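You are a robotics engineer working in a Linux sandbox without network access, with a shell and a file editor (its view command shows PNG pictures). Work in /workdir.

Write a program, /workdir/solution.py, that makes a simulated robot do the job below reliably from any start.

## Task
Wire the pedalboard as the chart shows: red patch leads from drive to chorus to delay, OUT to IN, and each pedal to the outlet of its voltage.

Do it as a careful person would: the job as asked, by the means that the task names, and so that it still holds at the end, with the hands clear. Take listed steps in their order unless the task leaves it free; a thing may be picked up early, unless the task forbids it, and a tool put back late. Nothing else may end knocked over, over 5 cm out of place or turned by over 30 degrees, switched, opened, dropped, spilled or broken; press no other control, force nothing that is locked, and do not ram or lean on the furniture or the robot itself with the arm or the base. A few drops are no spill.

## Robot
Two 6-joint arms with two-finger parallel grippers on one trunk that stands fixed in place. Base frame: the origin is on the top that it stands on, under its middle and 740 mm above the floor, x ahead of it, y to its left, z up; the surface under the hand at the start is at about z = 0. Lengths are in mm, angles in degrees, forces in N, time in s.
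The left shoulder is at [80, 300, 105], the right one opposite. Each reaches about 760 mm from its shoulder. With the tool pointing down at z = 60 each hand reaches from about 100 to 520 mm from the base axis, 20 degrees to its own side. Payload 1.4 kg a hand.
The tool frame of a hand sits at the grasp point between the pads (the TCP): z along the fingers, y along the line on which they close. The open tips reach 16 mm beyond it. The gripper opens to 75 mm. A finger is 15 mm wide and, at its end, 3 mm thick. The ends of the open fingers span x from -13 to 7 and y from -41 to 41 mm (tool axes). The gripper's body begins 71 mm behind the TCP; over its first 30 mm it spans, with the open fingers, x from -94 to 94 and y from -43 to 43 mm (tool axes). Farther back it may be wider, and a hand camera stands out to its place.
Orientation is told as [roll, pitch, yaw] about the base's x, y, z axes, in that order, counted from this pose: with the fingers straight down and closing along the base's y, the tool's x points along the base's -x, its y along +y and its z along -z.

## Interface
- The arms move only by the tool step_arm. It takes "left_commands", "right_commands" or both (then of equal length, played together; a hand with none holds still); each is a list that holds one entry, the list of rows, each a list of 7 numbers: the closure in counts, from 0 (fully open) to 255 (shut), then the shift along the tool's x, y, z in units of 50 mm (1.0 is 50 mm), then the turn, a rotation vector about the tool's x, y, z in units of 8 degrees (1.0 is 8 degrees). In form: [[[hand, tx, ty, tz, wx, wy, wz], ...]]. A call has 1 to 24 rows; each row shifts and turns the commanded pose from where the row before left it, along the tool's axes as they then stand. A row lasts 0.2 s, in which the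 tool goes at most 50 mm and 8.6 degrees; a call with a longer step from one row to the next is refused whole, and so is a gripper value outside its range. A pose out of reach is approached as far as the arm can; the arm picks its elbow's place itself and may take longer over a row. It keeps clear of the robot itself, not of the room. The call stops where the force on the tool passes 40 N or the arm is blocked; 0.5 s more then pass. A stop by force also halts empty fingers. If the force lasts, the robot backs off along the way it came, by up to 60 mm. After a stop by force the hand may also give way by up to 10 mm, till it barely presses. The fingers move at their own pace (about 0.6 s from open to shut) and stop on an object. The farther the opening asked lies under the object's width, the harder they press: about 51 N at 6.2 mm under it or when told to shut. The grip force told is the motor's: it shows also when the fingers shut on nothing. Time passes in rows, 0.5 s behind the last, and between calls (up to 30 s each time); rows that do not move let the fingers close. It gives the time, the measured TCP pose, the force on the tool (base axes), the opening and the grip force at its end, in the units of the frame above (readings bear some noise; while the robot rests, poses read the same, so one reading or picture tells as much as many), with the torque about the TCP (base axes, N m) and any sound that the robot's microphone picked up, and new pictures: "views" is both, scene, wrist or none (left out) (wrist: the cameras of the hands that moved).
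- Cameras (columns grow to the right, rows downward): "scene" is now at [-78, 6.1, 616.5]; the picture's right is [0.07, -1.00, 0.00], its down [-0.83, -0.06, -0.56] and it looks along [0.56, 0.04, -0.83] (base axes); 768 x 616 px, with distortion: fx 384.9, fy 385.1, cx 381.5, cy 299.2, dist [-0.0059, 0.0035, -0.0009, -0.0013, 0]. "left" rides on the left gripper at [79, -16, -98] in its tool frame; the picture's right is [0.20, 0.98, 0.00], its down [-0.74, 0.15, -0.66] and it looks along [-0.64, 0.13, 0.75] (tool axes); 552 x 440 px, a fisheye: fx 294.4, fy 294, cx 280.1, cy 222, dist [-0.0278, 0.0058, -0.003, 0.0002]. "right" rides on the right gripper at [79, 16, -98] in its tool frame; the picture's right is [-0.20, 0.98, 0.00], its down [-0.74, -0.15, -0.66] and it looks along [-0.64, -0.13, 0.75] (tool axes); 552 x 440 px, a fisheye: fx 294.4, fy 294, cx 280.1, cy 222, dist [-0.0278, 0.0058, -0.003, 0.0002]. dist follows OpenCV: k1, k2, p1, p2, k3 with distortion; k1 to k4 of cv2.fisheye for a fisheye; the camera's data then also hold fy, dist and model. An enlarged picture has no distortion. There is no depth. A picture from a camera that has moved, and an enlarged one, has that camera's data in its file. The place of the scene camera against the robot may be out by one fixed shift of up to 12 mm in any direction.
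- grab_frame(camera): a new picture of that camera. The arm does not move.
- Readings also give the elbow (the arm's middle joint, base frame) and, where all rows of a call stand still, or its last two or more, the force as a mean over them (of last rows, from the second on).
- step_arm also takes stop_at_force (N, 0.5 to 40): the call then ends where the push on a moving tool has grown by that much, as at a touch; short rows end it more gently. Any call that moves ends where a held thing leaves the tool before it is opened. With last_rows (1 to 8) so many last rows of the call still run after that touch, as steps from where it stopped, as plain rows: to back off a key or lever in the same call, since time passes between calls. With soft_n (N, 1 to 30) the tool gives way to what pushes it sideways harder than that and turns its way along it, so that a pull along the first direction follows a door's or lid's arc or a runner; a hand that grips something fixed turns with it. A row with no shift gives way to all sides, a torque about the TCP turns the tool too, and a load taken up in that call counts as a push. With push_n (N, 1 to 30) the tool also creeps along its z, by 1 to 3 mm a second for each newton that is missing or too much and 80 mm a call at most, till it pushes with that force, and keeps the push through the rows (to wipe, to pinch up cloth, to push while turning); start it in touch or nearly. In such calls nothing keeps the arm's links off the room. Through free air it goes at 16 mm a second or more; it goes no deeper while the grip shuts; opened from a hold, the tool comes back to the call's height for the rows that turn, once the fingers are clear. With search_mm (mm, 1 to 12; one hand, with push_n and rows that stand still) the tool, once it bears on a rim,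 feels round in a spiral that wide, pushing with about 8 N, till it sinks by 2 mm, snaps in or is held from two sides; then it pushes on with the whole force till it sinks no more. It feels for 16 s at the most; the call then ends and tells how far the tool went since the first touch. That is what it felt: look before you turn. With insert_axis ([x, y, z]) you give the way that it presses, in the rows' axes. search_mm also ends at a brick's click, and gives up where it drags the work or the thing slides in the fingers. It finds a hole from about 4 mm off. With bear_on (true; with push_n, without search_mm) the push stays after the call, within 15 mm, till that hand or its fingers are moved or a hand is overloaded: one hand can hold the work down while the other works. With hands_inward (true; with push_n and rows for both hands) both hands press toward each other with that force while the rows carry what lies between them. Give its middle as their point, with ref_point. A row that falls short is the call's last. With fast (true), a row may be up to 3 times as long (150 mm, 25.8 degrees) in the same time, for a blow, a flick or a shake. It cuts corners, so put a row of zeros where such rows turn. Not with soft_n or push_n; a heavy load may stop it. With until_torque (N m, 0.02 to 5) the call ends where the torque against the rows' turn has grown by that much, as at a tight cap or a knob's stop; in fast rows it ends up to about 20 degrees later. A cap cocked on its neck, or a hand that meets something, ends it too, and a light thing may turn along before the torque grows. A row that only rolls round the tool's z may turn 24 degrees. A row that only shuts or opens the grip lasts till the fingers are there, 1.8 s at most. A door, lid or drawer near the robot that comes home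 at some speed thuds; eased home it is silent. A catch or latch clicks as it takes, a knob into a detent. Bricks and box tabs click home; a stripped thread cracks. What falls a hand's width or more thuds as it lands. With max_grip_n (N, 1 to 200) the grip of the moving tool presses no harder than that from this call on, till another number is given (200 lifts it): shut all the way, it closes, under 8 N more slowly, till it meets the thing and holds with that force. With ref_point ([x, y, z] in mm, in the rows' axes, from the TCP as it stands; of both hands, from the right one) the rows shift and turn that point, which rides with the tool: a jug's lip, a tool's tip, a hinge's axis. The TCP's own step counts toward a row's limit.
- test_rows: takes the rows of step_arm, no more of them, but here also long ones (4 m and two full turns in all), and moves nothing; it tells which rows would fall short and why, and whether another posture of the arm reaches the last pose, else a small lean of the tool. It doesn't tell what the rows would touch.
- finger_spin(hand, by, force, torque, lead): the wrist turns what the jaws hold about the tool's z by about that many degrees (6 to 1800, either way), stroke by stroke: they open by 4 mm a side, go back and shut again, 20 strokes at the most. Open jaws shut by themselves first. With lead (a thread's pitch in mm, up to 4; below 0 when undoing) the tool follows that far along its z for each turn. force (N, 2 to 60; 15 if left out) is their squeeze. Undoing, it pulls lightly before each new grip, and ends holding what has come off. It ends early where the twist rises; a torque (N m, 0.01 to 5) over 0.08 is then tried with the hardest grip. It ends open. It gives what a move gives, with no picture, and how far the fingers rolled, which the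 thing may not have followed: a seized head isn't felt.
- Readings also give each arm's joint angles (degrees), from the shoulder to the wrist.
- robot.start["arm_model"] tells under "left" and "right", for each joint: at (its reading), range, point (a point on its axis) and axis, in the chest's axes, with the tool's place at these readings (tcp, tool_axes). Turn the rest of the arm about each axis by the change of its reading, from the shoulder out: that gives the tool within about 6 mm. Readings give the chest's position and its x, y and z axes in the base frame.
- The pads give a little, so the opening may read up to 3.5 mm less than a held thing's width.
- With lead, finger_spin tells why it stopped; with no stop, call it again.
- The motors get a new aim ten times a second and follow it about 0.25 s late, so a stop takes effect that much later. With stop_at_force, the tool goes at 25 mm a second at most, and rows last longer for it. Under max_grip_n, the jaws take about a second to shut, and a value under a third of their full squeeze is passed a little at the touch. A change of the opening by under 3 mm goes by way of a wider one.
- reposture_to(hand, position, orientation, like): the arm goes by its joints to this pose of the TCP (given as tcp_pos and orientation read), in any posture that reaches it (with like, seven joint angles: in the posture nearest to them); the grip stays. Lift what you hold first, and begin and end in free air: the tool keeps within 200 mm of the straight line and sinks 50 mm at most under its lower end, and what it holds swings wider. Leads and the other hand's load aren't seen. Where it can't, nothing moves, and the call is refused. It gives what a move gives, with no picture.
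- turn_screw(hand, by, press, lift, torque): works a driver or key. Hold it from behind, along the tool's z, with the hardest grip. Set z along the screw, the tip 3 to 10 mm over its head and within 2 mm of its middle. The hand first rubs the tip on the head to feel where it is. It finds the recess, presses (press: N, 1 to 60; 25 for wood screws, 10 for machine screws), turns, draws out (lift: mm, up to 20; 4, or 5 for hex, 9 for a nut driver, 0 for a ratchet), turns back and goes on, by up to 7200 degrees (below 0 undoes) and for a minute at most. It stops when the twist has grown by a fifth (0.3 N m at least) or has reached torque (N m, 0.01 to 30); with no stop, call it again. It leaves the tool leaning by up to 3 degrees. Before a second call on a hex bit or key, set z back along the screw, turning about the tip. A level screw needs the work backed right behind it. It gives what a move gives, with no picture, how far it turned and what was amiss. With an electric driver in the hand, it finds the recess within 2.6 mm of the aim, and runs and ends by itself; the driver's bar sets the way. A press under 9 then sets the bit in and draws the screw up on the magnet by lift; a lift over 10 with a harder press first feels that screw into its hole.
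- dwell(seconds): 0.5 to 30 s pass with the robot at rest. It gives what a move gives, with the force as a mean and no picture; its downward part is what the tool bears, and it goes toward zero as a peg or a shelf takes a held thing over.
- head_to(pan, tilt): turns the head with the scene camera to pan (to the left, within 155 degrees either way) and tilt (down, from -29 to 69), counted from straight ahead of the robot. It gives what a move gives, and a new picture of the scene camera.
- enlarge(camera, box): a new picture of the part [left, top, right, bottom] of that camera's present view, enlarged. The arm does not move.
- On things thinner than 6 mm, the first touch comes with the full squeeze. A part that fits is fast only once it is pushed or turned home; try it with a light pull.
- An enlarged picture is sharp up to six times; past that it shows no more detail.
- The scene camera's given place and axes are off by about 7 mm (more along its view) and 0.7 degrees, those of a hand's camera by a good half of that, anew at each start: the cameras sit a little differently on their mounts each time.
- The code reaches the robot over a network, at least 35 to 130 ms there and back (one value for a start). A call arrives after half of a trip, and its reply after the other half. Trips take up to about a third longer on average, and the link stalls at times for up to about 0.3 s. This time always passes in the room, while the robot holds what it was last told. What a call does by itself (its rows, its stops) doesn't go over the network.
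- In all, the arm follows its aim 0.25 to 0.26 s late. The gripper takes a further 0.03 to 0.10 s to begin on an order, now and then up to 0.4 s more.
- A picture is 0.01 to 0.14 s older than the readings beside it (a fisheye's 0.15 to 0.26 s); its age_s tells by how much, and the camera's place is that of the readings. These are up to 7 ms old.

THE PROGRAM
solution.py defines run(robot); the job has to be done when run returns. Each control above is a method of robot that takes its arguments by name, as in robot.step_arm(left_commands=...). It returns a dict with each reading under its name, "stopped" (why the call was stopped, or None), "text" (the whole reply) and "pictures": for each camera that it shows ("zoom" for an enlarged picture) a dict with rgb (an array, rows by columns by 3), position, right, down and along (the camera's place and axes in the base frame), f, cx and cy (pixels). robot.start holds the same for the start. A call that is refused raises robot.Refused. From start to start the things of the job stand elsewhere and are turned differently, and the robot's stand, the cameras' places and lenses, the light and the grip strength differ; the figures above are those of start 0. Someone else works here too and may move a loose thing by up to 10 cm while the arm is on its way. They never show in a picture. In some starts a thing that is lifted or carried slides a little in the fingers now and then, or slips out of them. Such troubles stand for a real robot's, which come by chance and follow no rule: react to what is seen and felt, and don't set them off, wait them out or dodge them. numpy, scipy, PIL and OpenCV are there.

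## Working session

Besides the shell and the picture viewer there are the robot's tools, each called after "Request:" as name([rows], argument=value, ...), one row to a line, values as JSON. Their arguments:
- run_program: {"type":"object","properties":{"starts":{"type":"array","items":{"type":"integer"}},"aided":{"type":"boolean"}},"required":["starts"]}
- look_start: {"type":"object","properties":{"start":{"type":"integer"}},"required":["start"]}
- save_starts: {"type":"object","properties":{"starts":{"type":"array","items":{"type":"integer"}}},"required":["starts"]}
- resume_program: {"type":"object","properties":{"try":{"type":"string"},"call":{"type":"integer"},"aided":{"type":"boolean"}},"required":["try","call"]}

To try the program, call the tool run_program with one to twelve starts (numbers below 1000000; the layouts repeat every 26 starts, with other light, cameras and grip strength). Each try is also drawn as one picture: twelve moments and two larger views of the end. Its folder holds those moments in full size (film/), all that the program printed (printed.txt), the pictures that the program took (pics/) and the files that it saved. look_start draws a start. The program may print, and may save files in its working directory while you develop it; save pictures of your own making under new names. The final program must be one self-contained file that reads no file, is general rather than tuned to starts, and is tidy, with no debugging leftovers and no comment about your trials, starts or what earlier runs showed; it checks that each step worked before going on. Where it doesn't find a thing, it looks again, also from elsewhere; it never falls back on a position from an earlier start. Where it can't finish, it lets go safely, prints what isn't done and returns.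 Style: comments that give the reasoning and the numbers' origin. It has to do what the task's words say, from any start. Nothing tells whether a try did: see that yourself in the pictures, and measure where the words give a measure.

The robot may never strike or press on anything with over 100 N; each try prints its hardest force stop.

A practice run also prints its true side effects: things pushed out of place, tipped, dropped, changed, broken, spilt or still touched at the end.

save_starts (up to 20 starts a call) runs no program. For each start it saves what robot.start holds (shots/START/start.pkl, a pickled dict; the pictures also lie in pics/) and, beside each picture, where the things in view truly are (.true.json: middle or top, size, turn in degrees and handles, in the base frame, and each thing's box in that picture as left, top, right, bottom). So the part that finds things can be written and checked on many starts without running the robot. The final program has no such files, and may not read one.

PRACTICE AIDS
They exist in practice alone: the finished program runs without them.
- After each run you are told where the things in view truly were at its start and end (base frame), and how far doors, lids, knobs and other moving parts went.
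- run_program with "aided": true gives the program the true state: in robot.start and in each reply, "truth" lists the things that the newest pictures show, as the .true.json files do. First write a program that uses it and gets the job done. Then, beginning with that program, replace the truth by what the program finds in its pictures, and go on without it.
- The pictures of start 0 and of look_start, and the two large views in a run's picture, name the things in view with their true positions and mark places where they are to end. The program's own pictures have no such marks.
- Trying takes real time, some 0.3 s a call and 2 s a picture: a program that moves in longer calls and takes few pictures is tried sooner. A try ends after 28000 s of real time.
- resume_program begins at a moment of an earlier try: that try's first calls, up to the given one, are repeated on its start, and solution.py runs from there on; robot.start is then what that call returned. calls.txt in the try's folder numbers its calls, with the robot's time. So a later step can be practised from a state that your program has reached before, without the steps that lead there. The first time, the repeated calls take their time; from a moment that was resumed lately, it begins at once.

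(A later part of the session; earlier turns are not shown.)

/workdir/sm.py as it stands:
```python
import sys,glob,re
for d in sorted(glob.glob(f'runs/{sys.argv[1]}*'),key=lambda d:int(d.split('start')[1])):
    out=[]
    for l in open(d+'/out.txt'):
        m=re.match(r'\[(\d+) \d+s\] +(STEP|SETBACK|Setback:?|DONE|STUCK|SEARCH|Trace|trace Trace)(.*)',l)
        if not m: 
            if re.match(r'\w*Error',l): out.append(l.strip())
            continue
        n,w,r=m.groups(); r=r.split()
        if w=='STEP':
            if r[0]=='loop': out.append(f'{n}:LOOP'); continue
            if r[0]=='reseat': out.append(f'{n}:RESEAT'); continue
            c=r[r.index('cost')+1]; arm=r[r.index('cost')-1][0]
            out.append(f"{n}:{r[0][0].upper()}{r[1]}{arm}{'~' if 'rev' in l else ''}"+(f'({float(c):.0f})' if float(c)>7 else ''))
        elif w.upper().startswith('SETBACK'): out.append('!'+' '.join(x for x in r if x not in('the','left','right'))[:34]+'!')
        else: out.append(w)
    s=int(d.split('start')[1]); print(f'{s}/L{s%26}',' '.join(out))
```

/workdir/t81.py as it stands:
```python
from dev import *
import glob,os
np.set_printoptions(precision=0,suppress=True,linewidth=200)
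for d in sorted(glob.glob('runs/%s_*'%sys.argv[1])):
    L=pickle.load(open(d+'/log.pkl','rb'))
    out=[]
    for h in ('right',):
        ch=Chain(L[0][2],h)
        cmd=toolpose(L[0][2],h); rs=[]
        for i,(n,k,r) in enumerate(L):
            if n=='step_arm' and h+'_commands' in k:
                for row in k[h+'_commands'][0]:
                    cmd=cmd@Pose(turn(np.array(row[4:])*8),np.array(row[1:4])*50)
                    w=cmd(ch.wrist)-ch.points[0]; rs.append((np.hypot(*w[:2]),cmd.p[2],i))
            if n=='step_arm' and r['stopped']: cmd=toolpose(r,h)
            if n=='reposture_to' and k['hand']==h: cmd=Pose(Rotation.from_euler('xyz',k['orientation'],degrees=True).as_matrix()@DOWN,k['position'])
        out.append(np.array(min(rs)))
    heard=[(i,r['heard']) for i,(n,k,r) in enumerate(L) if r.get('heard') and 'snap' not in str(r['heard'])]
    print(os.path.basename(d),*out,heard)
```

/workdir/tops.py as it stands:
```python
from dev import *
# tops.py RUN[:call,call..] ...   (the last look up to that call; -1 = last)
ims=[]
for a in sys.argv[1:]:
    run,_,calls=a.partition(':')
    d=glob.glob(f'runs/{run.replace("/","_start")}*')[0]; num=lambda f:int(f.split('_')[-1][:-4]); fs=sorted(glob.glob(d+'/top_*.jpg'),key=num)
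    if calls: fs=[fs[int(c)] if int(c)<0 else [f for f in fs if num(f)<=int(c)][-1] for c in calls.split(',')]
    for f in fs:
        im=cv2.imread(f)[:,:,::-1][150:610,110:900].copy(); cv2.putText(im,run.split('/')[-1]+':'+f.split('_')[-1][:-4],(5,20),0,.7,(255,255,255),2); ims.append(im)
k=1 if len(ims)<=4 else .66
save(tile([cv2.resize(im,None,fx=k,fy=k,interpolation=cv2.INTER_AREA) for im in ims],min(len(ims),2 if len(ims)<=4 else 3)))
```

Request:
run_program(starts=[349,352,353,357,359,361,362,363,346,347,345,360])

```text
start 349: the program ran to its end; ended at 716 s after 614 calls; force stops 0; side effects: none; picture: runs/044_start349/film.png
truly, at the start (base frame, mm): red patch lead middle [224.0, 233.0, 5.0]; patch plug middle [188.0, 135.0, 7.0], turned -31.0 degrees; patch plug middle [162.0, 150.0, 7.0], turned -28.0 degrees; red patch lead middle [273.0, 207.0, 3.0]; patch plug middle [292.0, 105.0, 7.0], turned -162.0 degrees; patch plug middle [259.0, 104.0, 7.0], turned -56.0 degrees; black power lead middle [228.0, -197.0, 3.0]; black power plug middle [210.0, -46.0, 5.0], turned 4.0 degrees; black power plug middle [253.0, -49.0, 5.0], turned -2.0 degrees; black power lead middle [289.0, -172.0, 2.0]; black power plug middle [297.0, -22.0, 6.0], turned 30.0 degrees; black power plug middle [336.0, -28.0, 6.0], turned 20.0 degrees; black power lead middle [494.0, -353.0, 2.0]; black power plug middle [605.0, -251.0, 6.0], turned -47.0 degrees; black power plug middle [628.0, -284.0, 6.0], turned -44.0 degrees; pedalboard middle [463.0, -3.0, 40.0], turned -89.0 degrees
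truly, at the end (base frame, mm): red patch lead middle [289.0, 122.0, 31.0]; patch plug middle [384.0, 152.0, 40.0], turned 91.0 degrees; patch plug middle [385.0, 95.0, 40.0], turned 92.0 degrees; red patch lead middle [285.0, 3.0, 25.0]; patch plug middle [386.0, 34.0, 40.0], turned -88.0 degrees; patch plug middle [387.0, -24.0, 40.0], turned -45.0 degrees; black power lead middle [286.0, -16.0, 30.0]; black power plug middle [383.0, -217.0, 40.0], turned -70.0 degrees; black power plug middle [378.0, 182.0, 40.0], turned -91.0 degrees; black power lead middle [256.0, -46.0, 19.0]; black power plug middle [382.0, -146.0, 40.0], turned -85.0 degrees; black power plug middle [379.0, 64.0, 40.0], turned -87.0 degrees; black power lead middle [245.0, -126.0, 25.0]; black power plug middle [381.0, -54.0, 40.0], turned -86.0 degrees; black power plug middle [382.0, -182.0, 40.0], turned -87.0 degrees; pedalboard middle [463.0, -3.0, 40.0], turned -89.0 degrees

start 352: the program ran to its end; ended at 862 s after 736 calls; force stops 0; side effects: none; picture: runs/044_start352/film.png
truly, at the start (base frame, mm): red patch lead middle [193.0, 155.0, 3.0]; patch plug middle [180.0, 51.0, 7.0], turned -64.0 degrees; patch plug middle [142.0, 64.0, 7.0], turned -72.0 degrees; red patch lead middle [270.0, 250.0, 3.0]; patch plug middle [332.0, 166.0, 7.0], turned -20.0 degrees; patch plug middle [296.0, 149.0, 7.0], turned -28.0 degrees; black power lead middle [209.0, -235.0, 2.0]; black power plug middle [214.0, -85.0, 6.0], turned -2.0 degrees; black power plug middle [253.0, -91.0, 6.0], turned 1.0 degrees; black power lead middle [342.0, -106.0, 2.0]; black power plug middle [283.0, 32.0, 6.0], turned 23.0 degrees; black power plug middle [321.0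, 43.0, 6.0], turned 26.0 degrees; black power lead middle [258.0, -377.0, 2.0]; black power plug middle [407.0, -351.0, 6.0], turned -82.0 degrees; black power plug middle [407.0, -392.0, 6.0], turned -79.0 degrees; pedalboard middle [462.0, 10.0, 40.0], turned -90.0 degrees
truly, at the end (base frame, mm): red patch lead middle [284.0, 15.0, 28.0]; patch plug middle [385.0, 49.0, 40.0], turned -50.0 degrees; patch plug middle [385.0, -9.0, 40.0], turned 69.0 degrees; red patch lead middle [284.0, 137.0, 28.0]; patch plug middle [386.0, 166.0, 40.0], turned -88.0 degrees; patch plug middle [386.0, 109.0, 40.0], turned 71.0 degrees; black power lead middle [256.0, -30.0, 23.0]; black power plug middle [379.0, 78.0, 40.0], turned -92.0 degrees; black power plug middle [378.0, -131.0, 40.0], turned -84.0 degrees; black power lead middle [285.0, -2.0, 31.0]; black power plug middle [378.0, -203.0, 40.0], turned -79.0 degrees; black power plug middle [380.0, 196.0, 40.0], turned -90.0 degrees; black power lead middle [242.0, -110.0, 25.0]; black power plug middle [379.0, -40.0, 40.0], turned 84.0 degrees; black power plug middle [378.0, -167.0, 40.0], turned -99.0 degrees; pedalboard middle [462.0, 10.0, 40.0], turned -90.0 degrees

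start 353: the program ran to its end; ended at 748 s after 633 calls; force stops 0; side effects: none; picture: runs/044_start353/film.png
truly, at the start (base frame, mm): red patch lead middle [258.0, 178.0, 3.0]; patch plug middle [281.0, 76.0, 7.0], turned -45.0 degrees; patch plug middle [241.0, 75.0, 7.0], turned -52.0 degrees; red patch lead middle [366.0, 260.0, 3.0]; patch plug middle [362.0, 156.0, 7.0], turned -108.0 degrees; patch plug middle [323.0, 165.0, 7.0], turned -46.0 degrees; black power lead middle [252.0, -156.0, 2.0]; black power plug middle [216.0, -17.0, 6.0], turned 27.0 degrees; black power plug middle [253.0, -3.0, 6.0], turned 28.0 degrees; black power lead middle [389.0, -241.0, 2.0]; black power plug middle [303.0, -117.0, 6.0], turned 35.0 degrees; black power plug middle [339.0, -99.0, 6.0], turned 38.0 degrees; black power lead middle [471.0, -380.0, 2.0]; black power plug middle [589.0, -287.0, 6.0], turned -52.0 degrees; black power plug middle [610.0, -321.0, 6.0], turned -49.0 degrees; pedalboard middle [471.0, 3.0, 40.0], turned -90.0 degrees
truly, at the end (base frame, mm): red patch lead middle [293.0, 11.0, 25.0]; patch plug middle [394.0, 41.0, 40.0], turned -88.0 degrees; patch plug middle [394.0, -17.0, 40.0], turned -84.0 degrees; red patch lead middle [293.0, 129.0, 27.0]; patch plug middle [394.0, 159.0, 40.0], turned -88.0 degrees; patch plug middle [394.0, 101.0, 40.0], turned -84.0 degrees; black power lead middle [264.0, -39.0, 19.0]; black power plug middle [388.0, -139.0, 40.0], turned 51.0 degrees; black power plug middle [388.0, 71.0, 40.0], turned -70.0 degrees; black power lead middle [293.0, -11.0, 30.0]; black power plug middle [388.0, -211.0, 40.0], turned -81.0 degrees; black power plug middle [388.0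, 189.0, 40.0], turned -89.0 degrees; black power lead middle [252.0, -117.0, 24.0]; black power plug middle [388.0, -47.0, 40.0], turned 94.0 degrees; black power plug middle [388.0, -175.0, 40.0], turned 79.0 degrees; steel rule middle [170.0, 590.0, 201.0], turned 8.0 degrees

start 357: the program ran to its end; ended at 803 s after 697 calls; force stops 0; side effects: none; picture: runs/044_start357/film.png
truly, at the start (base frame, mm): red patch lead middle [230.0, 315.0, 3.0]; patch plug middle [247.0, 211.0, 7.0], turned -116.0 degrees; patch plug middle [207.0, 213.0, 7.0], turned -30.0 degrees; red patch lead middle [184.0, 149.0, 3.0]; patch plug middle [214.0, 49.0, 7.0], turned -108.0 degrees; patch plug middle [174.0, 45.0, 7.0], turned -23.0 degrees; black power lead middle [244.0, -183.0, 3.0]; black power plug middle [176.0, -49.0, 5.0], turned 19.0 degrees; black power plug middle [213.0, -36.0, 5.0], turned 19.0 degrees; black power lead middle [204.0, -78.0, 5.0]; black power plug middle [273.0, 53.0, 6.0], turned -33.0 degrees; black power plug middle [306.0, 30.0, 6.0], turned -25.0 degrees; black power lead middle [357.0, -306.0, 2.0]; black power plug middle [492.0, -373.0, 6.0], turned -118.0 degrees; black power plug middle [470.0, -406.0, 6.0], turned -119.0 degrees; pedalboard middle [413.0, -24.0, 40.0], turned -91.0 degrees
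truly, at the end (base frame, mm): red patch lead middle [236.0, 104.0, 27.0]; patch plug middle [337.0, 133.0, 40.0], turned -89.0 degrees; patch plug middle [337.0, 75.0, 40.0], turned 78.0 degrees; red patch lead middle [235.0, -13.0, 24.0]; patch plug middle [336.0, 15.0, 40.0], turned -89.0 degrees; patch plug middle [336.0, -43.0, 40.0], turned 72.0 degrees; black power lead middle [254.0, -39.0, 31.0]; black power plug middle [331.0, 162.0, 40.0], turned -87.0 degrees; black power plug middle [327.0, -237.0, 40.0], turned -90.0 degrees; black power lead middle [211.0, -64.0, 18.0]; black power plug middle [328.0, -165.0, 40.0], turned -86.0 degrees; black power plug middle [330.0, 44.0, 40.0], turned 74.0 degrees; black power lead middle [214.0, -176.0, 24.0]; black power plug middle [329.0, -73.0, 40.0], turned 91.0 degrees; black power plug middle [328.0, -201.0, 40.0], turned -92.0 degrees; steel rule middle [120.0, 540.0, 201.0], turned 8.0 degrees

start 359: the program ran to its end; ended at 707 s after 631 calls; force stops 0; side effects: none; picture: runs/044_start359/film.png
truly, at the start (base frame, mm): red patch lead middle [157.0, 244.0, 3.0]; patch plug middle [235.0, 174.0, 7.0], turned -9.0 degrees; patch plug middle [203.0, 150.0, 7.0], turned -16.0 degrees; red patch lead middle [311.0, 268.0, 3.0]; patch plug middle [354.0, 173.0, 7.0], turned -33.0 degrees; patch plug middle [315.0, 164.0, 7.0], turned -41.0 degrees; black power lead middle [200.0, -131.0, 2.0]; black power plug middle [208.0, 19.0, 6.0], turned -3.0 degrees; black power plug middle [248.0, 11.0, 6.0], turned 0.0 degrees; black power lead middle [337.0, -171.0, 2.0]; black power plug middle [319.0, -21.0, 6.0], turned 7.0 degrees; black power plug middle [359.0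, -22.0, 6.0], turned 10.0 degrees; black power lead middle [378.0, -464.0, 2.0]; black power plug middle [483.0, -356.0, 6.0], turned -44.0 degrees; black power plug middle [508.0, -387.0, 6.0], turned -41.0 degrees; pedalboard middle [466.0, -7.0, 40.0], turned -89.0 degrees
truly, at the end (base frame, mm): red patch lead middle [288.0, 3.0, 25.0]; patch plug middle [388.0, 30.0, 40.0], turned -87.0 degrees; patch plug middle [389.0, -28.0, 40.0], turned 87.0 degrees; red patch lead middle [286.0, 117.0, 27.0]; patch plug middle [387.0, 148.0, 40.0], turned -87.0 degrees; patch plug middle [387.0, 90.0, 40.0], turned 82.0 degrees; black power lead middle [307.0, -25.0, 30.0]; black power plug middle [380.0, 178.0, 40.0], turned -88.0 degrees; black power plug middle [386.0, -221.0, 40.0], turned -86.0 degrees; black power lead middle [259.0, -49.0, 18.0]; black power plug middle [385.0, -150.0, 40.0], turned -22.0 degrees; black power plug middle [382.0, 60.0, 40.0], turned -54.0 degrees; black power lead middle [248.0, -128.0, 27.0]; black power plug middle [383.0, -58.0, 41.0], turned -49.0 degrees; black power plug middle [385.0, -186.0, 40.0], turned 91.0 degrees; pedalboard middle [466.0, -7.0, 40.0], turned -89.0 degrees

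start 361: the program ran to its end; ended at 769 s after 671 calls; force stops 0; side effects: none; picture: runs/044_start361/film.png
truly, at the start (base frame, mm): red patch lead middle [166.0, 256.0, 3.0]; patch plug middle [229.0, 173.0, 7.0], turned -20.0 degrees; patch plug middle [193.0, 156.0, 7.0], turned -28.0 degrees; red patch lead middle [357.0, 245.0, 3.0]; patch plug middle [346.0, 141.0, 7.0], turned -139.0 degrees; patch plug middle [308.0, 153.0, 7.0], turned -44.0 degrees; black power lead middle [216.0, -148.0, 2.0]; black power plug middle [228.0, 2.0, 6.0], turned -2.0 degrees; black power plug middle [267.0, -6.0, 6.0], turned 6.0 degrees; black power lead middle [355.0, -146.0, 2.0]; black power plug middle [307.0, -3.0, 6.0], turned 22.0 degrees; black power plug middle [346.0, 5.0, 6.0], turned 26.0 degrees; black power lead middle [315.0, -270.0, 3.0]; black power plug middle [452.0, -210.0, 6.0], turned -96.0 degrees; black power plug middle [464.0, -249.0, 6.0], turned -39.0 degrees; pedalboard middle [457.0, 74.0, 40.0], turned -90.0 degrees
truly, at the end (base frame, mm): red patch lead middle [279.0, 82.0, 27.0]; patch plug middle [380.0, 111.0, 40.0], turned -88.0 degrees; patch plug middle [381.0, 53.0, 40.0], turned 87.0 degrees; red patch lead middle [279.0, 199.0, 26.0]; patch plug middle [380.0, 229.0, 40.0], turned -89.0 degrees; patch plug middle [380.0, 171.0, 40.0], turned 84.0 degrees; black power lead middle [249.0, 34.0, 19.0]; black power plug middle [375.0, -69.0, 40.0], turned -83.0 degrees; black power plug middle [374.0, 141.0, 40.0], turned -93.0 degrees; black power lead middle [286.0, 59.0, 28.0]; black power plug middle [375.0, -140.0, 40.0], turned 88.0 degrees; black power plug middle [373.0, 259.0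, 40.0], turned -92.0 degrees; black power lead middle [240.0, -55.0, 17.0]; black power plug middle [375.0, -105.0, 40.0], turned -94.0 degrees; black power plug middle [374.0, 23.0, 40.0], turned -94.0 degrees; pedalboard middle [458.0, 74.0, 40.0], turned -90.0 degrees

start 362: the program ran to its end; ended at 708 s after 633 calls; force stops 0; side effects: none; picture: runs/044_start362/film.png
truly, at the start (base frame, mm): red patch lead middle [261.0, 323.0, 3.0]; patch plug middle [254.0, 218.0, 7.0], turned -61.0 degrees; patch plug middle [215.0, 229.0, 7.0], turned -69.0 degrees; red patch lead middle [320.0, 280.0, 3.0]; patch plug middle [338.0, 177.0, 7.0], turned -47.0 degrees; patch plug middle [298.0, 178.0, 7.0], turned -55.0 degrees; black power lead middle [321.0, -52.0, 3.0]; black power plug middle [320.0, 100.0, 5.0], turned -10.0 degrees; black power plug middle [360.0, 92.0, 5.0], turned -10.0 degrees; black power lead middle [217.0, -120.0, 2.0]; black power plug middle [276.0, 18.0, 6.0], turned -21.0 degrees; black power plug middle [314.0, -4.0, 6.0], turned -170.0 degrees; black power lead middle [423.0, -189.0, 14.0]; black power plug middle [562.0, -227.0, 5.0], turned -99.0 degrees; black power plug middle [550.0, -271.0, 5.0], turned -115.0 degrees; pedalboard middle [460.0, 60.0, 40.0], turned -89.0 degrees
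truly, at the end (base frame, mm): red patch lead middle [281.0, 184.0, 26.0]; patch plug middle [381.0, 215.0, 40.0], turned -89.0 degrees; patch plug middle [382.0, 158.0, 40.0], turned 85.0 degrees; red patch lead middle [282.0, 69.0, 25.0]; patch plug middle [383.0, 97.0, 40.0], turned -88.0 degrees; patch plug middle [384.0, 39.0, 40.0], turned 85.0 degrees; black power lead middle [254.0, 17.0, 18.0]; black power plug middle [379.0, -83.0, 40.0], turned -85.0 degrees; black power plug middle [376.0, 127.0, 40.0], turned -90.0 degrees; black power lead middle [280.0, 46.0, 27.0]; black power plug middle [380.0, -154.0, 40.0], turned -85.0 degrees; black power plug middle [375.0, 245.0, 40.0], turned -89.0 degrees; black power lead middle [244.0, -68.0, 20.0]; black power plug middle [378.0, 9.0, 41.0], turned 80.0 degrees; black power plug middle [379.0, -119.0, 40.0], turned -89.0 degrees; steel rule middle [170.0, 590.0, 201.0], turned 8.0 degrees

start 363: the program ran to its end; ended at 711 s after 623 calls; force stops 0; side effects: none; picture: runs/044_start363/film.png
truly, at the start (base frame, mm): red patch lead middle [236.0, 230.0, 3.0]; patch plug middle [237.0, 126.0, 7.0], turned -56.0 degrees; patch plug middle [198.0, 133.0, 7.0], turned -64.0 degrees; red patch lead middle [298.0, 306.0, 3.0]; patch plug middle [347.0, 213.0, 7.0], turned -30.0 degrees; patch plug middle [308.0, 202.0, 7.0], turned -37.0 degrees; black power lead middle [288.0, -26.0, 2.0]; black power plug middle [289.0, 113.0, 6.0], turned 19.0 degrees; black power plug middle [328.0, 121.0, 6.0], turned 19.0 degrees; black power lead middle [339.0, -162.0, 2.0]; black power plug middle [321.0, -13.0, 6.0], turned 9.0 degrees; black power plug middle [361.0,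 -13.0, 6.0], turned 10.0 degrees; black power lead middle [252.0, -344.0, 2.0]; black power plug middle [400.0, -312.0, 6.0], turned -78.0 degrees; black power plug middle [403.0, -352.0, 6.0], turned -75.0 degrees; pedalboard middle [460.0, -6.0, 40.0], turned -90.0 degrees
truly, at the end (base frame, mm): red patch lead middle [282.0, 0.0, 25.0]; patch plug middle [383.0, 31.0, 40.0], turned -88.0 degrees; patch plug middle [384.0, -27.0, 40.0], turned 48.0 degrees; red patch lead middle [281.0, 118.0, 27.0]; patch plug middle [382.0, 149.0, 40.0], turned -88.0 degrees; patch plug middle [383.0, 91.0, 40.0], turned 81.0 degrees; black power lead middle [255.0, -49.0, 17.0]; black power plug middle [378.0, -149.0, 40.0], turned -23.0 degrees; black power plug middle [377.0, 61.0, 40.0], turned 91.0 degrees; black power lead middle [283.0, -21.0, 27.0]; black power plug middle [379.0, -221.0, 40.0], turned -83.0 degrees; black power plug middle [376.0, 179.0, 40.0], turned -89.0 degrees; black power lead middle [243.0, -136.0, 17.0]; black power plug middle [379.0, -185.0, 40.0], turned -91.0 degrees; black power plug middle [378.0, -57.0, 40.0], turned -77.0 degrees; pedalboard middle [460.0, -6.0, 40.0], turned -90.0 degrees

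start 346: the program ran to its end; ended at 951 s after 830 calls; force stops 0; side effects: none; picture: runs/044_start346/film.png
truly, at the start (base frame, mm): red patch lead middle [144.0, 331.0, 3.0]; patch plug middle [204.0, 246.0, 7.0], turned -22.0 degrees; patch plug middle [167.0, 230.0, 7.0], turned -30.0 degrees; red patch lead middle [267.0, 366.0, 3.0]; patch plug middle [301.0, 267.0, 7.0], turned -38.0 degrees; patch plug middle [262.0, 262.0, 7.0], turned -45.0 degrees; black power lead middle [228.0, -26.0, 4.0]; black power plug middle [139.0, 96.0, 5.0], turned -150.0 degrees; black power plug middle [172.0, 112.0, 5.0], turned -157.0 degrees; black power lead middle [262.0, -87.0, 7.0]; black power plug middle [269.0, 63.0, 5.0], turned 166.0 degrees; black power plug middle [306.0, 56.0, 5.0], turned 176.0 degrees; black power lead middle [321.0, -139.0, 4.0]; black power plug middle [473.0, -148.0, 5.0], turned -103.0 degrees; black power plug middle [462.0, -188.0, 5.0], turned -103.0 degrees; pedalboard middle [416.0, 204.0, 40.0], turned -91.0 degrees
truly, at the end (base frame, mm): red patch lead middle [243.0, 337.0, 21.0]; patch plug middle [342.0, 361.0, 40.0], turned -88.0 degrees; patch plug middle [341.0, 303.0, 40.0], turned -89.0 degrees; red patch lead middle [238.0, 216.0, 28.0]; patch plug middle [340.0, 243.0, 40.0], turned -89.0 degrees; patch plug middle [339.0, 185.0, 40.0], turned 62.0 degrees; black power lead middle [211.0, 161.0, 23.0]; black power plug middle [334.0, 273.0, 40.0], turned -91.0 degrees; black power plug middle [331.0, 64.0, 40.0], turned 54.0 degrees; black power lead middle [240.0, 198.0, 23.0]; black power plug middle [330.0, -8.0, 40.0], turned -92.0 degrees; black power plug middle [336.0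, 391.0, 40.0], turned -90.0 degrees; black power lead middle [214.0, 57.0, 22.0]; black power plug middle [332.0, 154.0, 40.0], turned -87.0 degrees; black power plug middle [330.0, 28.0, 40.0], turned -97.0 degrees; pedalboard middle [416.0, 204.0, 40.0], turned -91.0 degrees

start 347: the program ran to its end; ended at 783 s after 736 calls; force stops 0; side effects: none; picture: runs/044_start347/film.png
truly, at the start (base frame, mm): red patch lead middle [228.0, 280.0, 3.0]; patch plug middle [234.0, 176.0, 7.0], turned -54.0 degrees; patch plug middle [195.0, 181.0, 7.0], turned -61.0 degrees; red patch lead middle [284.0, 278.0, 3.0]; patch plug middle [312.0, 177.0, 7.0], turned -41.0 degrees; patch plug middle [272.0, 174.0, 7.0], turned -49.0 degrees; black power lead middle [230.0, -136.0, 3.0]; black power plug middle [176.0, 5.0, 5.0], turned -165.0 degrees; black power plug middle [215.0, 14.0, 5.0], turned -168.0 degrees; black power lead middle [338.0, -94.0, 31.0]; black power plug middle [264.0, 21.0, 5.0], turned 32.0 degrees; black power plug middle [298.0, 41.0, 6.0], turned 39.0 degrees; black power lead middle [186.0, -164.0, 3.0]; black power plug middle [324.0, -218.0, 6.0], turned -126.0 degrees; black power plug middle [307.0, -256.0, 6.0], turned -170.0 degrees; pedalboard middle [415.0, 71.0, 40.0], turned -90.0 degrees
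truly, at the end (base frame, mm): red patch lead middle [237.0, 81.0, 24.0]; patch plug middle [338.0, 109.0, 40.0], turned -88.0 degrees; patch plug middle [338.0, 51.0, 40.0], turned 59.0 degrees; red patch lead middle [236.0, 196.0, 27.0]; patch plug middle [338.0, 227.0, 40.0], turned -89.0 degrees; patch plug middle [338.0, 169.0, 40.0], turned 79.0 degrees; black power lead middle [255.0, 56.0, 30.0]; black power plug middle [331.0, 256.0, 40.0], turned -89.0 degrees; black power plug middle [332.0, -143.0, 40.0], turned 85.0 degrees; black power lead middle [234.0, -3.0, 20.0]; black power plug middle [331.0, -71.0, 40.0], turned -79.0 degrees; black power plug middle [331.0, 139.0, 40.0], turned 91.0 degrees; black power lead middle [216.0, -81.0, 15.0]; black power plug middle [332.0, -107.0, 40.0], turned -86.0 degrees; black power plug middle [331.0, 20.0, 40.0], turned 86.0 degrees; pedalboard middle [415.0, 71.0, 40.0], turned -90.0 degrees

start 345: the program ran to its end; ended at 735 s after 635 calls; force stops 0; side effects: none; picture: runs/044_start345/film.png
truly, at the start (base frame, mm): red patch lead middle [214.0, 290.0, 3.0]; patch plug middle [233.0, 187.0, 7.0], turned -34.0 degrees; patch plug middle [193.0, 188.0, 7.0], turned -32.0 degrees; red patch lead middle [280.0, 283.0, 3.0]; patch plug middle [342.0, 199.0, 7.0], turned -101.0 degrees; patch plug middle [306.0, 182.0, 7.0], turned -17.0 degrees; black power lead middle [255.0, -43.0, 3.0]; black power plug middle [183.0, 90.0, 5.0], turned -161.0 degrees; black power plug middle [221.0, 103.0, 5.0], turned -160.0 degrees; black power lead middle [236.0, -97.0, 3.0]; black power plug middle [300.0, 39.0, 6.0], turned -85.0 degrees; black power plug middle [333.0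, 17.0, 6.0], turned -24.0 degrees; black power lead middle [450.0, -171.0, 2.0]; black power plug middle [603.0, -163.0, 6.0], turned -106.0 degrees; black power plug middle [588.0, -199.0, 6.0], turned -106.0 degrees; pedalboard middle [471.0, 103.0, 40.0], turned -90.0 degrees
truly, at the end (base frame, mm): red patch lead middle [293.0, 110.0, 25.0]; patch plug middle [394.0, 141.0, 40.0], turned -89.0 degrees; patch plug middle [394.0, 83.0, 40.0], turned -88.0 degrees; red patch lead middle [293.0, 229.0, 26.0]; patch plug middle [394.0, 259.0, 40.0], turned -89.0 degrees; patch plug middle [394.0, 201.0, 40.0], turned 79.0 degrees; black power lead middle [264.0, 66.0, 18.0]; black power plug middle [388.0, -39.0, 40.0], turned 79.0 degrees; black power plug middle [388.0, 171.0, 40.0], turned -88.0 degrees; black power lead middle [292.0, 91.0, 27.0]; black power plug middle [388.0, -111.0, 40.0], turned -83.0 degrees; black power plug middle [388.0, 289.0, 40.0], turned -87.0 degrees; black power lead middle [251.0, -24.0, 25.0]; black power plug middle [388.0, 52.0, 40.0], turned 112.0 degrees; black power plug middle [388.0, -75.0, 40.0], turned -89.0 degrees; pedalboard middle [471.0, 103.0, 40.0], turned -90.0 degrees

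start 360: the program ran to its end; ended at 744 s after 693 calls; force stops 0; side effects: none; picture: runs/044_start360/film.png
truly, at the start (base frame, mm): red patch lead middle [208.0, 376.0, 3.0]; patch plug middle [271.0, 293.0, 7.0], turned -20.0 degrees; patch plug middle [235.0, 275.0, 7.0], turned -28.0 degrees; red patch lead middle [344.0, 401.0, 3.0]; patch plug middle [360.0, 297.0, 7.0], turned -97.0 degrees; patch plug middle [320.0, 299.0, 7.0], turned -35.0 degrees; black power lead middle [261.0, 13.0, 2.0]; black power plug middle [190.0, 146.0, 6.0], turned 28.0 degrees; black power plug middle [228.0, 160.0, 6.0], turned 31.0 degrees; black power lead middle [366.0, 60.0, 2.0]; black power plug middle [298.0, 194.0, 6.0], turned 27.0 degrees; black power plug middle [336.0, 207.0, 6.0], turned 30.0 degrees; black power lead middle [446.0, -150.0, 2.0]; black power plug middle [600.0, -145.0, 6.0], turned -105.0 degrees; black power plug middle [585.0, -182.0, 6.0], turned -105.0 degrees; pedalboard middle [460.0, 143.0, 40.0], turned -90.0 degrees
truly, at the end (base frame, mm): red patch lead middle [281.0, 150.0, 27.0]; patch plug middle [383.0, 181.0, 40.0], turned -89.0 degrees; patch plug middle [383.0, 123.0, 40.0], turned -81.0 degrees; red patch lead middle [281.0, 268.0, 26.0]; patch plug middle [382.0, 299.0, 40.0], turned -89.0 degrees; patch plug middle [382.0, 241.0, 40.0], turned -83.0 degrees; black power lead middle [254.0, 102.0, 23.0]; black power plug middle [376.0, 211.0, 40.0], turned -90.0 degrees; black power plug middle [377.0, 1.0, 40.0], turned -85.0 degrees; black power lead middle [286.0, 130.0, 29.0]; black power plug middle [378.0, -71.0, 40.0], turned -89.0 degrees; black power plug middle [376.0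, 329.0, 40.0], turned -89.0 degrees; black power lead middle [241.0, 16.0, 27.0]; black power plug middle [377.0, 93.0, 40.0], turned -82.0 degrees; black power plug middle [377.0, -35.0, 40.0], turned -100.0 degrees; pedalboard middle [460.0, 143.0, 40.0], turned -90.0 degrees
```

```bash
cd /workdir && python sm.py 044 | cut -c1-560; grep "Setback\|refused\|short:\|SEARCH" runs/044_*/out.txt | cut -c9-220; python t81.py 044 | cut -c1-300
```

```text
345/L7 46:H4r 106:H8r 161:P2l 218:P3l 267:T1l(10) 286:P1l(8) 330:P0l 373:P9l 431:C5r 470:P5l 518:H6r(9) 575:P7r DONE
346/L8 46:H4r 118:C8l~ 143:H8r 208:C1r~ !arm was stopped on its way down! 229:P3l 277:P2l 328:C1l 355:P1l 414:T0l(10) 439:P0l 475:C9r 514:P9l 569:C5r 605:P5l 660:H6r 720:C7r 756:P7l 806:LOOP DONE
347/L9 49:H6r(9) 111:H5r 174:H9r 233:P3l 289:P2r 336:P1l(9) 386:P0l 427:C4r 471:P4l 518:P7r 610:P8r 663:LOOP 687:LOOP 712:LOOP DONE
349/L11 46:H8r 104:H4r 160:P0l(7) 215:P1r 261:P3l(10) 318:P2l 361:C5r 403:P5l 448:P9r 501:H7r 557:P6r DONE
352/L14 46:H4r 103:H8r 162:P3l 213:T2l 237:P2l 274:P1l(12) 320:P0l 364:C9r 404:P9l 450:P5r 509:H6r 568:P7r !hand holds 0.0 mm instead of 10.8! 586:T7r !hand doesn't feel one power cable! 603:T7r !hand doesn't feel one power cable! 619:P7r !hand holds 0.0 mm instead of 10.8! 637:T7r(8) !hand doesn't feel one power cable! 653:T7r(10) 675:P7r DONE
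353/L15 46:H4r 106:H6r 162:P0l 221:P1r 267:P3l(15) 321:P2l 365:C7r 401:P7l 452:P5r 519:H9r 574:P8r DONE
357/L19 46:H4r 104:H8r 160:P1l 217:P0r 258:P3l(20) 318:P2l 363:C9r 406:P9l 457:P5r 517:H6r 571:P7r 630:LOOP !arm was stopped (stopped in row 1 ! 651:LOOP !arm was stopped (stopped in row 1 ! 672:LOOP DONE
359/L21 46:H4r 103:H6r 158:P3l(12) 212:P2r 258:P1l(16) 309:P0l 356:C7r 394:P7l 447:P5r 517:H8r 575:P9r DONE
360/L22 46:H6r 108:H8r(8) 167:P1l(9) 216:P0l 258:P3l(15) 311:P2l 354:C9r !hand holds 0.1 mm instead of 10.8! 371:T9r(9) !arm was stopped (stopped in row 1 ! 390:C9r(12) 433:P9l 482:C7r 516:P7l 565:H4r 637:P5r DONE
361/L23 46:H6r 103:H8r 163:P1l 218:P0r 270:P3l 322:P2l 367:C9r 410:P9l 463:C7r(8) 504:P7l 554:H4r 613:P5r DONE
362/L24 46:H8r 103:H6r 157:P1l(10) 212:P0l 263:P3l(12) 321:P2l 361:C7r 403:P7l 449:P9r 509:H5r(8) 572:P4r DONE
363/L25 46:H6r 105:H9r 163:P3l(8) 220:P2r 265:P0l(20) 319:P1l 362:C8r 403:P8l 449:P7r 512:H4r 566:P5r DONE
_start346/out.txt:[216 297s]    short: ['right hand out of reach, approached as far as the arm can: row 1 (row 1: the arm would meet the other arm; short by 7.0 mm and 1.0 degrees)']
_start346/out.txt:[217 298s] Setback: the right arm was stopped on its way down
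_start352/out.txt:[576 694s] Setback: the right hand holds 0.0 mm instead of 10.8
_start352/out.txt:[593 713s] Setback: the right hand doesn't feel one power cable
_start352/out.txt:[609 732s] Setback: the right hand doesn't feel one power cable
_start352/out.txt:[627 753s] Setback: the right hand holds 0.0 mm instead of 10.8
_start352/out.txt:[643 770s] Setback: the right hand doesn't feel one power cable
_start357/out.txt:[638 740s] Setback: the right arm was stopped (stopped in row 1 (right hand): the held thing left the tool; the commanded pose is now the measured one)
_start357/out.txt:[659 762s] Setback: the right arm was stopped (stopped in row 1 (right hand): the held thing left the tool; the commanded pose is now the measured one)
_start360/out.txt:[362 414s] Setback: the right hand holds 0.1 mm instead of 10.8
_start360/out.txt:[380 433s] Setback: the right arm was stopped (stopped in row 1 (right hand): the held thing left the tool; the commanded pose is now the measured one)
044_start345 [ 72. 344. 547.] []
044_start346 [128. 573.  72.] []
044_start347 [ 52. 368. 203.] []
044_start349 [ 59. 532. 128.] []
044_start352 [ 37. 374. 133.] [(231, 'thud')]
044_start353 [ 57. 433. 137.] []
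044_start357 [ 48. 536. 129.] []
044_start359 [ 46. 557. 127.] []
044_start360 [ 57. 375. 138.] []
044_start361 [ 65. 373. 132.] []
044_start362 [ 57. 370. 546.] []
044_start363 [ 76. 359.  77.] []
```

```bash
cd /workdir && awk -F'[][ ]' '($2>=205 && $2<=240) || ($2>=563 && $2<=690)' runs/044_start352/out.txt | grep -v "trace" | cut -c1-200; grep errors runs/044_start352/out.txt; python tops.py 044/352:213,237,568,675
```

```text
[212 283s] look base [-395.8   -4.4] 0.4 [1.0, 0.99, 0.89, None, None, 1.0, 0.9, 1.0, None, 1.0] mates 0-1:14 2-3:14 4-5:13 6-7:10 8-9:10
[213 283s] STEP tow 2 [-44.8   0.8] -16 left cost 5.3 None ([-140.0, 43.0], -30) ([-91.0, 13.0], [-181.0, 65.0])
[215 291s]    cable at (np.float64(0.9319368830212384), array([-0.2, -2. , -0. ]))
[216 292s]    down 19.0 [ 0.5  0.5 -0.4  0.  -0.   0.1] [-0.4 -0.4  1.7]
[217 293s]    down 16.0 [-0.  -1.2  2.2 -0.3 -0.1 -0.3] [0.1 0.1 1.8]
[218 294s]    down -2 [ 1.   0.9  0.6  0.1 -0.4  0.2] [ 0.5 -1.4  1.8]
[219 296s]    down -5 [ 0.2 -0.3  2.4 -0.3 -0.3 -0.2] [ 0.1 -0.1  5.3]
[220 297s]    down -8 [ 0.4 -0.2  5.1 -0.3 -0.3 -0.1] [-1.7  1.5  6.7]
[221 298s]    pinch 4.4 4.5
[228 305s]    towed 3.0 [-1.5  0.7  2.4  0.3  0.3  0.2] [ 0.3 -0.4  1.9]
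[236 311s] look base [-395.8   -4.4] 0.4 [1.0, 1.0, 0.91, None, None, 1.0, 0.9, 1.0, None, 1.0] mates 0-1:14 2-3:14 4-5:14 6-7:10 8-9:10
[237 311s] STEP plug 2 [-79.   64.4] 6 left cost 0.0 ('chorus', 2) None ('pitch', 20, '')
[239 318s]    fit 0.63 [-3.9 -0.6 -1.5] [-0.  -0.3 -0.2]
[240 319s]    down 19.0 [ 1.3  1.1 -1.1  0.  -0.   0.2] [ 4.8 -3.5  0.4]
[567 680s] look base [-395.9   -4.4] 0.4 [None, None, None, None, None, None, None, 1.0, None, None] mates 0-1:14 2-3:14 4-5:13 6-7:14 8-9:14
[568 680s] STEP plug 7 [ 141.  -461.6] -32 right cost 0.0 ('delay', 1) None ('pitch', 20, '')
[570 687s]    fit 0.57 [-3.  -6.3 -2.5] [ 0.  -0.3 -0.7]
[571 688s]    down 19.0 [-0.4  1.4 -2.7  0.2  0.2  0.2] [ 9.2 -1.4  1.4]
[572 689s]    down 16.0 [-0.1 -0.2  0.8 -0.  -0.  -0.1] [ 6.9 -1.3 -0.5]
[573 690s]    down 6.5 [-0.4  0.2  0.2  0.  -0.3 -0.1] [ 2.1 -0.8  1.7]
[574 692s]    round 11.3 0.1
[575 692s]    down -1 [ 1.   1.3  5.  -0.2 -0.5  0.1] [0.6 0.1 1.6]
[576 694s] Setback: the right hand holds 0.0 mm instead of 10.8
[583 699s] look base [-395.9   -4.4] 0.4 [None, None, None, None, None, None, None, 1.0, None, None] mates 0-1:14 2-3:14 4-5:13 6-7:14 8-9:14
[586 699s] STEP tow 7 [ 141.6 -460.6] -33 right cost 3.9 None ([116.0, -445.0], -32) ([81.0, -422.0], [55.0, -407.0])
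[588 707s]    cable at (np.float64(0.9829281297168218), array([-3.3, -5. , -0. ]))
[589 709s]    down 19.0 [ 0.4  1.5  3.1 -0.  -0.2  0.1] [ 5.  -1.  -0.2]
[590 710s]    down 16.0 [ 2.4 -1.2  3.8 -0.4 -0.6 -0. ] [ 3.8 -0.4  1.5]
[591 711s]    down -2 [-0.6 -0.1  1.8 -0.1 -0.3  0.2] [1.3 0.7 1.9]
[592 712s]    down -5 [ 5.3 -1.9  7.4 -0.2 -1.4 -0.2] [-7.7  3.  -0.5]
[593 713s]    pinch 2.1 0.1
[593 713s] Setback: the right hand doesn't feel one power cable
[600 719s] look base [-395.9   -4.4] 0.4 [None, None, None, None, None, None, None, 1.0, None, None] mates 0-1:14 2-3:14 4-5:13 6-7:14 8-9:14
[603 719s] STEP tow 7 [ 141.7 -460.6] -32 right cost 5.9 None ([116.0, -445.0], -32) ([63.0, -411.0], [37.0, -396.0])
[605 727s]    cable at (np.float64(0.9733689926860254), array([-3. , -5.7, -0. ]))
[606 728s]    down 19.0 [ 0.2  0.4 -2.3  0.4  0.4 -0.1] [ 6.8 -1.4  0.4]
[607 730s]    down 16.0 [ 0.7  1.8  0.8 -0.2 -0.4  0.3] [ 8.7 -2.8  0.9]
[608 731s]    down -2 [ 1.2 -2.4  6.4 -0.4 -1.1  0. ] [0.9 0.  2.5]
[609 732s]    pinch 2.2 0.1
[609 732s] Setback: the right hand doesn't feel one power cable
[616 737s] look base [-395.9   -4.4] 0.4 [None, None, None, None, None, None, None, 1.0, None, None] mates 0-1:14 2-3:14 4-5:13 6-7:14 8-9:14
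[619 737s] STEP plug 7 [ 141.7 -460.5] -32 right cost 6.0 ('delay', 1) None ('pitch', 20, '')
[621 745s]    fit 0.58 [-3.3 -6.7 -2.2] [-0.  -0.2 -0.5]
[622 747s]    down 19.0 [ 1.1 -1.7  1.3 -0.1 -0.2 -0.1] [ 8.9 -1.9  1.4]
[623 748s]    down 16.0 [ 0.8  0.7  2.2 -0.2 -0.1  0.2] [ 7.2 -2.5 -0. ]
[624 749s]    down 6.5 [ 0.1 -0.5  0.9  0.1 -0.4 -0. ] [ 4.3 -1.6  1.5]
[625 750s]    round 12.0 0.0
[626 752s]    down -1 [ 0.2  1.5  3.4 -0.1 -0.4  0. ] [0.1 0.  1.4]
[627 753s] Setback: the right hand holds 0.0 mm instead of 10.8
[634 758s] look base [-395.9   -4.4] 0.4 [None, None, None, None, None, None, None, 1.0, None, None] mates 0-1:14 2-3:14 4-5:13 6-7:14 8-9:14
[637 758s] STEP tow 7 [ 141.8 -460.6] -32 right cost 8.0 None ([116.0, -446.0], -32) ([44.0, -404.0], [18.0, -389.0])
[639 765s]    cable at (np.float64(0.9458162524298697), array([-2.2, -5.6, -0. ]))
[640 766s]    down 19.0 [ 0.5  1.3  1.4  0.1 -0.5 -0. ] [-0.2  0.6  3.5]
[641 768s]    down 16.0 [-0.3 -0.7 -2.5  0.2  0.3 -0. ] [-3.9  1.2  1.6]
[642 769s]    down -2 [ 1.6  0.6  3.1 -0.1 -0.   0.1] [-0.3 -0.2  2.3]
[643 770s]    pinch 2.1 0.0
[643 770s] Setback: the right hand doesn't feel one power cable
[650 775s] look base [-395.9   -4.4] 0.4 [None, None, None, None, None, None, None, 1.0, None, None] mates 0-1:14 2-3:14 4-5:13 6-7:14 8-9:14
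[653 775s] STEP tow 7 [ 141.6 -460.6] -32 right cost 10.1 None ([115.0, -446.0], -32) ([25.0, -397.0], [-1.0, -382.0])
[655 782s]    cable at (np.float64(0.9816188320544479), array([-2.6, -5.4, -0. ]))
[656 783s]    down 19.0 [ 1.4  0.6  0.7  0.2 -0.6 -0.5] [0.2 0.6 1.7]
[657 784s]    down 16.0 [ 0.8 -0.8  2.1 -0.  -0.4  0.5] [0.7 2.  2.5]
[658 786s]    down -2 [-0.7  1.9 -1.6  0.1  0.4  0.4] [-0.1 -1.1  1.9]
[659 787s]    down -5 [-0.1 -0.9  0.7  0.1  0.1 -0.3] [ 4.2 -0.5  0.4]
[660 788s]    down -8 [ 0.5  1.4  2.4  0.  -0.   0.2] [ 3.5 -1.1  6.8]
[661 790s]    pinch 3.0 11.4
[665 793s]    towed 3.0 [-3.1 -1.3 -0.1 -0.5  0.7 -0.2] [ 0.8 -0.3  1.7]
[672 798s] look base [-395.9   -4.4] 0.4 [None, None, None, None, None, None, None, 1.0, None, None] mates 0-1:14 2-3:14 4-5:13 6-7:14 8-9:14
[675 798s] STEP plug 7 [ 112.1 -447.2] -32 right cost 4.0 ('delay', 1) None ('pitch', 20, '')
[677 805s]    fit 0.55 [-1.9 -6.5 -2.2] [-0.  -0.  -0.7]
[678 807s]    down 19.0 [-0.8  0.  -2.8  0.1  0.2 -0.1] [1.4 0.8 1.5]
[679 808s]    down 16.0 [-0.1  2.4  0.2  0.1  0.   0.3] [-0.7  0.3  0.8]
[680 809s]    down 6.5 [ 1.1 -3.4  3.4 -0.2 -0.3 -0.2] [-0.1  0.1  2.7]
[681 810s]    round 12.0 0.1
[682 811s]    down -1 [ 0.3  1.2  1.8 -0.2 -0.1  0.1] [-0.4  0.1  2.6]
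[688 817s]    gap 9.4
[20 28s]    errors [ 0.2  0.4  0.1 -0.5  0.6 -2.1 -0.7 -7.  -0.8]
[39 53s]    errors [-0.   0.2  1.   1.5  2.   0.3 10.2 -6.8 -1.7]
```

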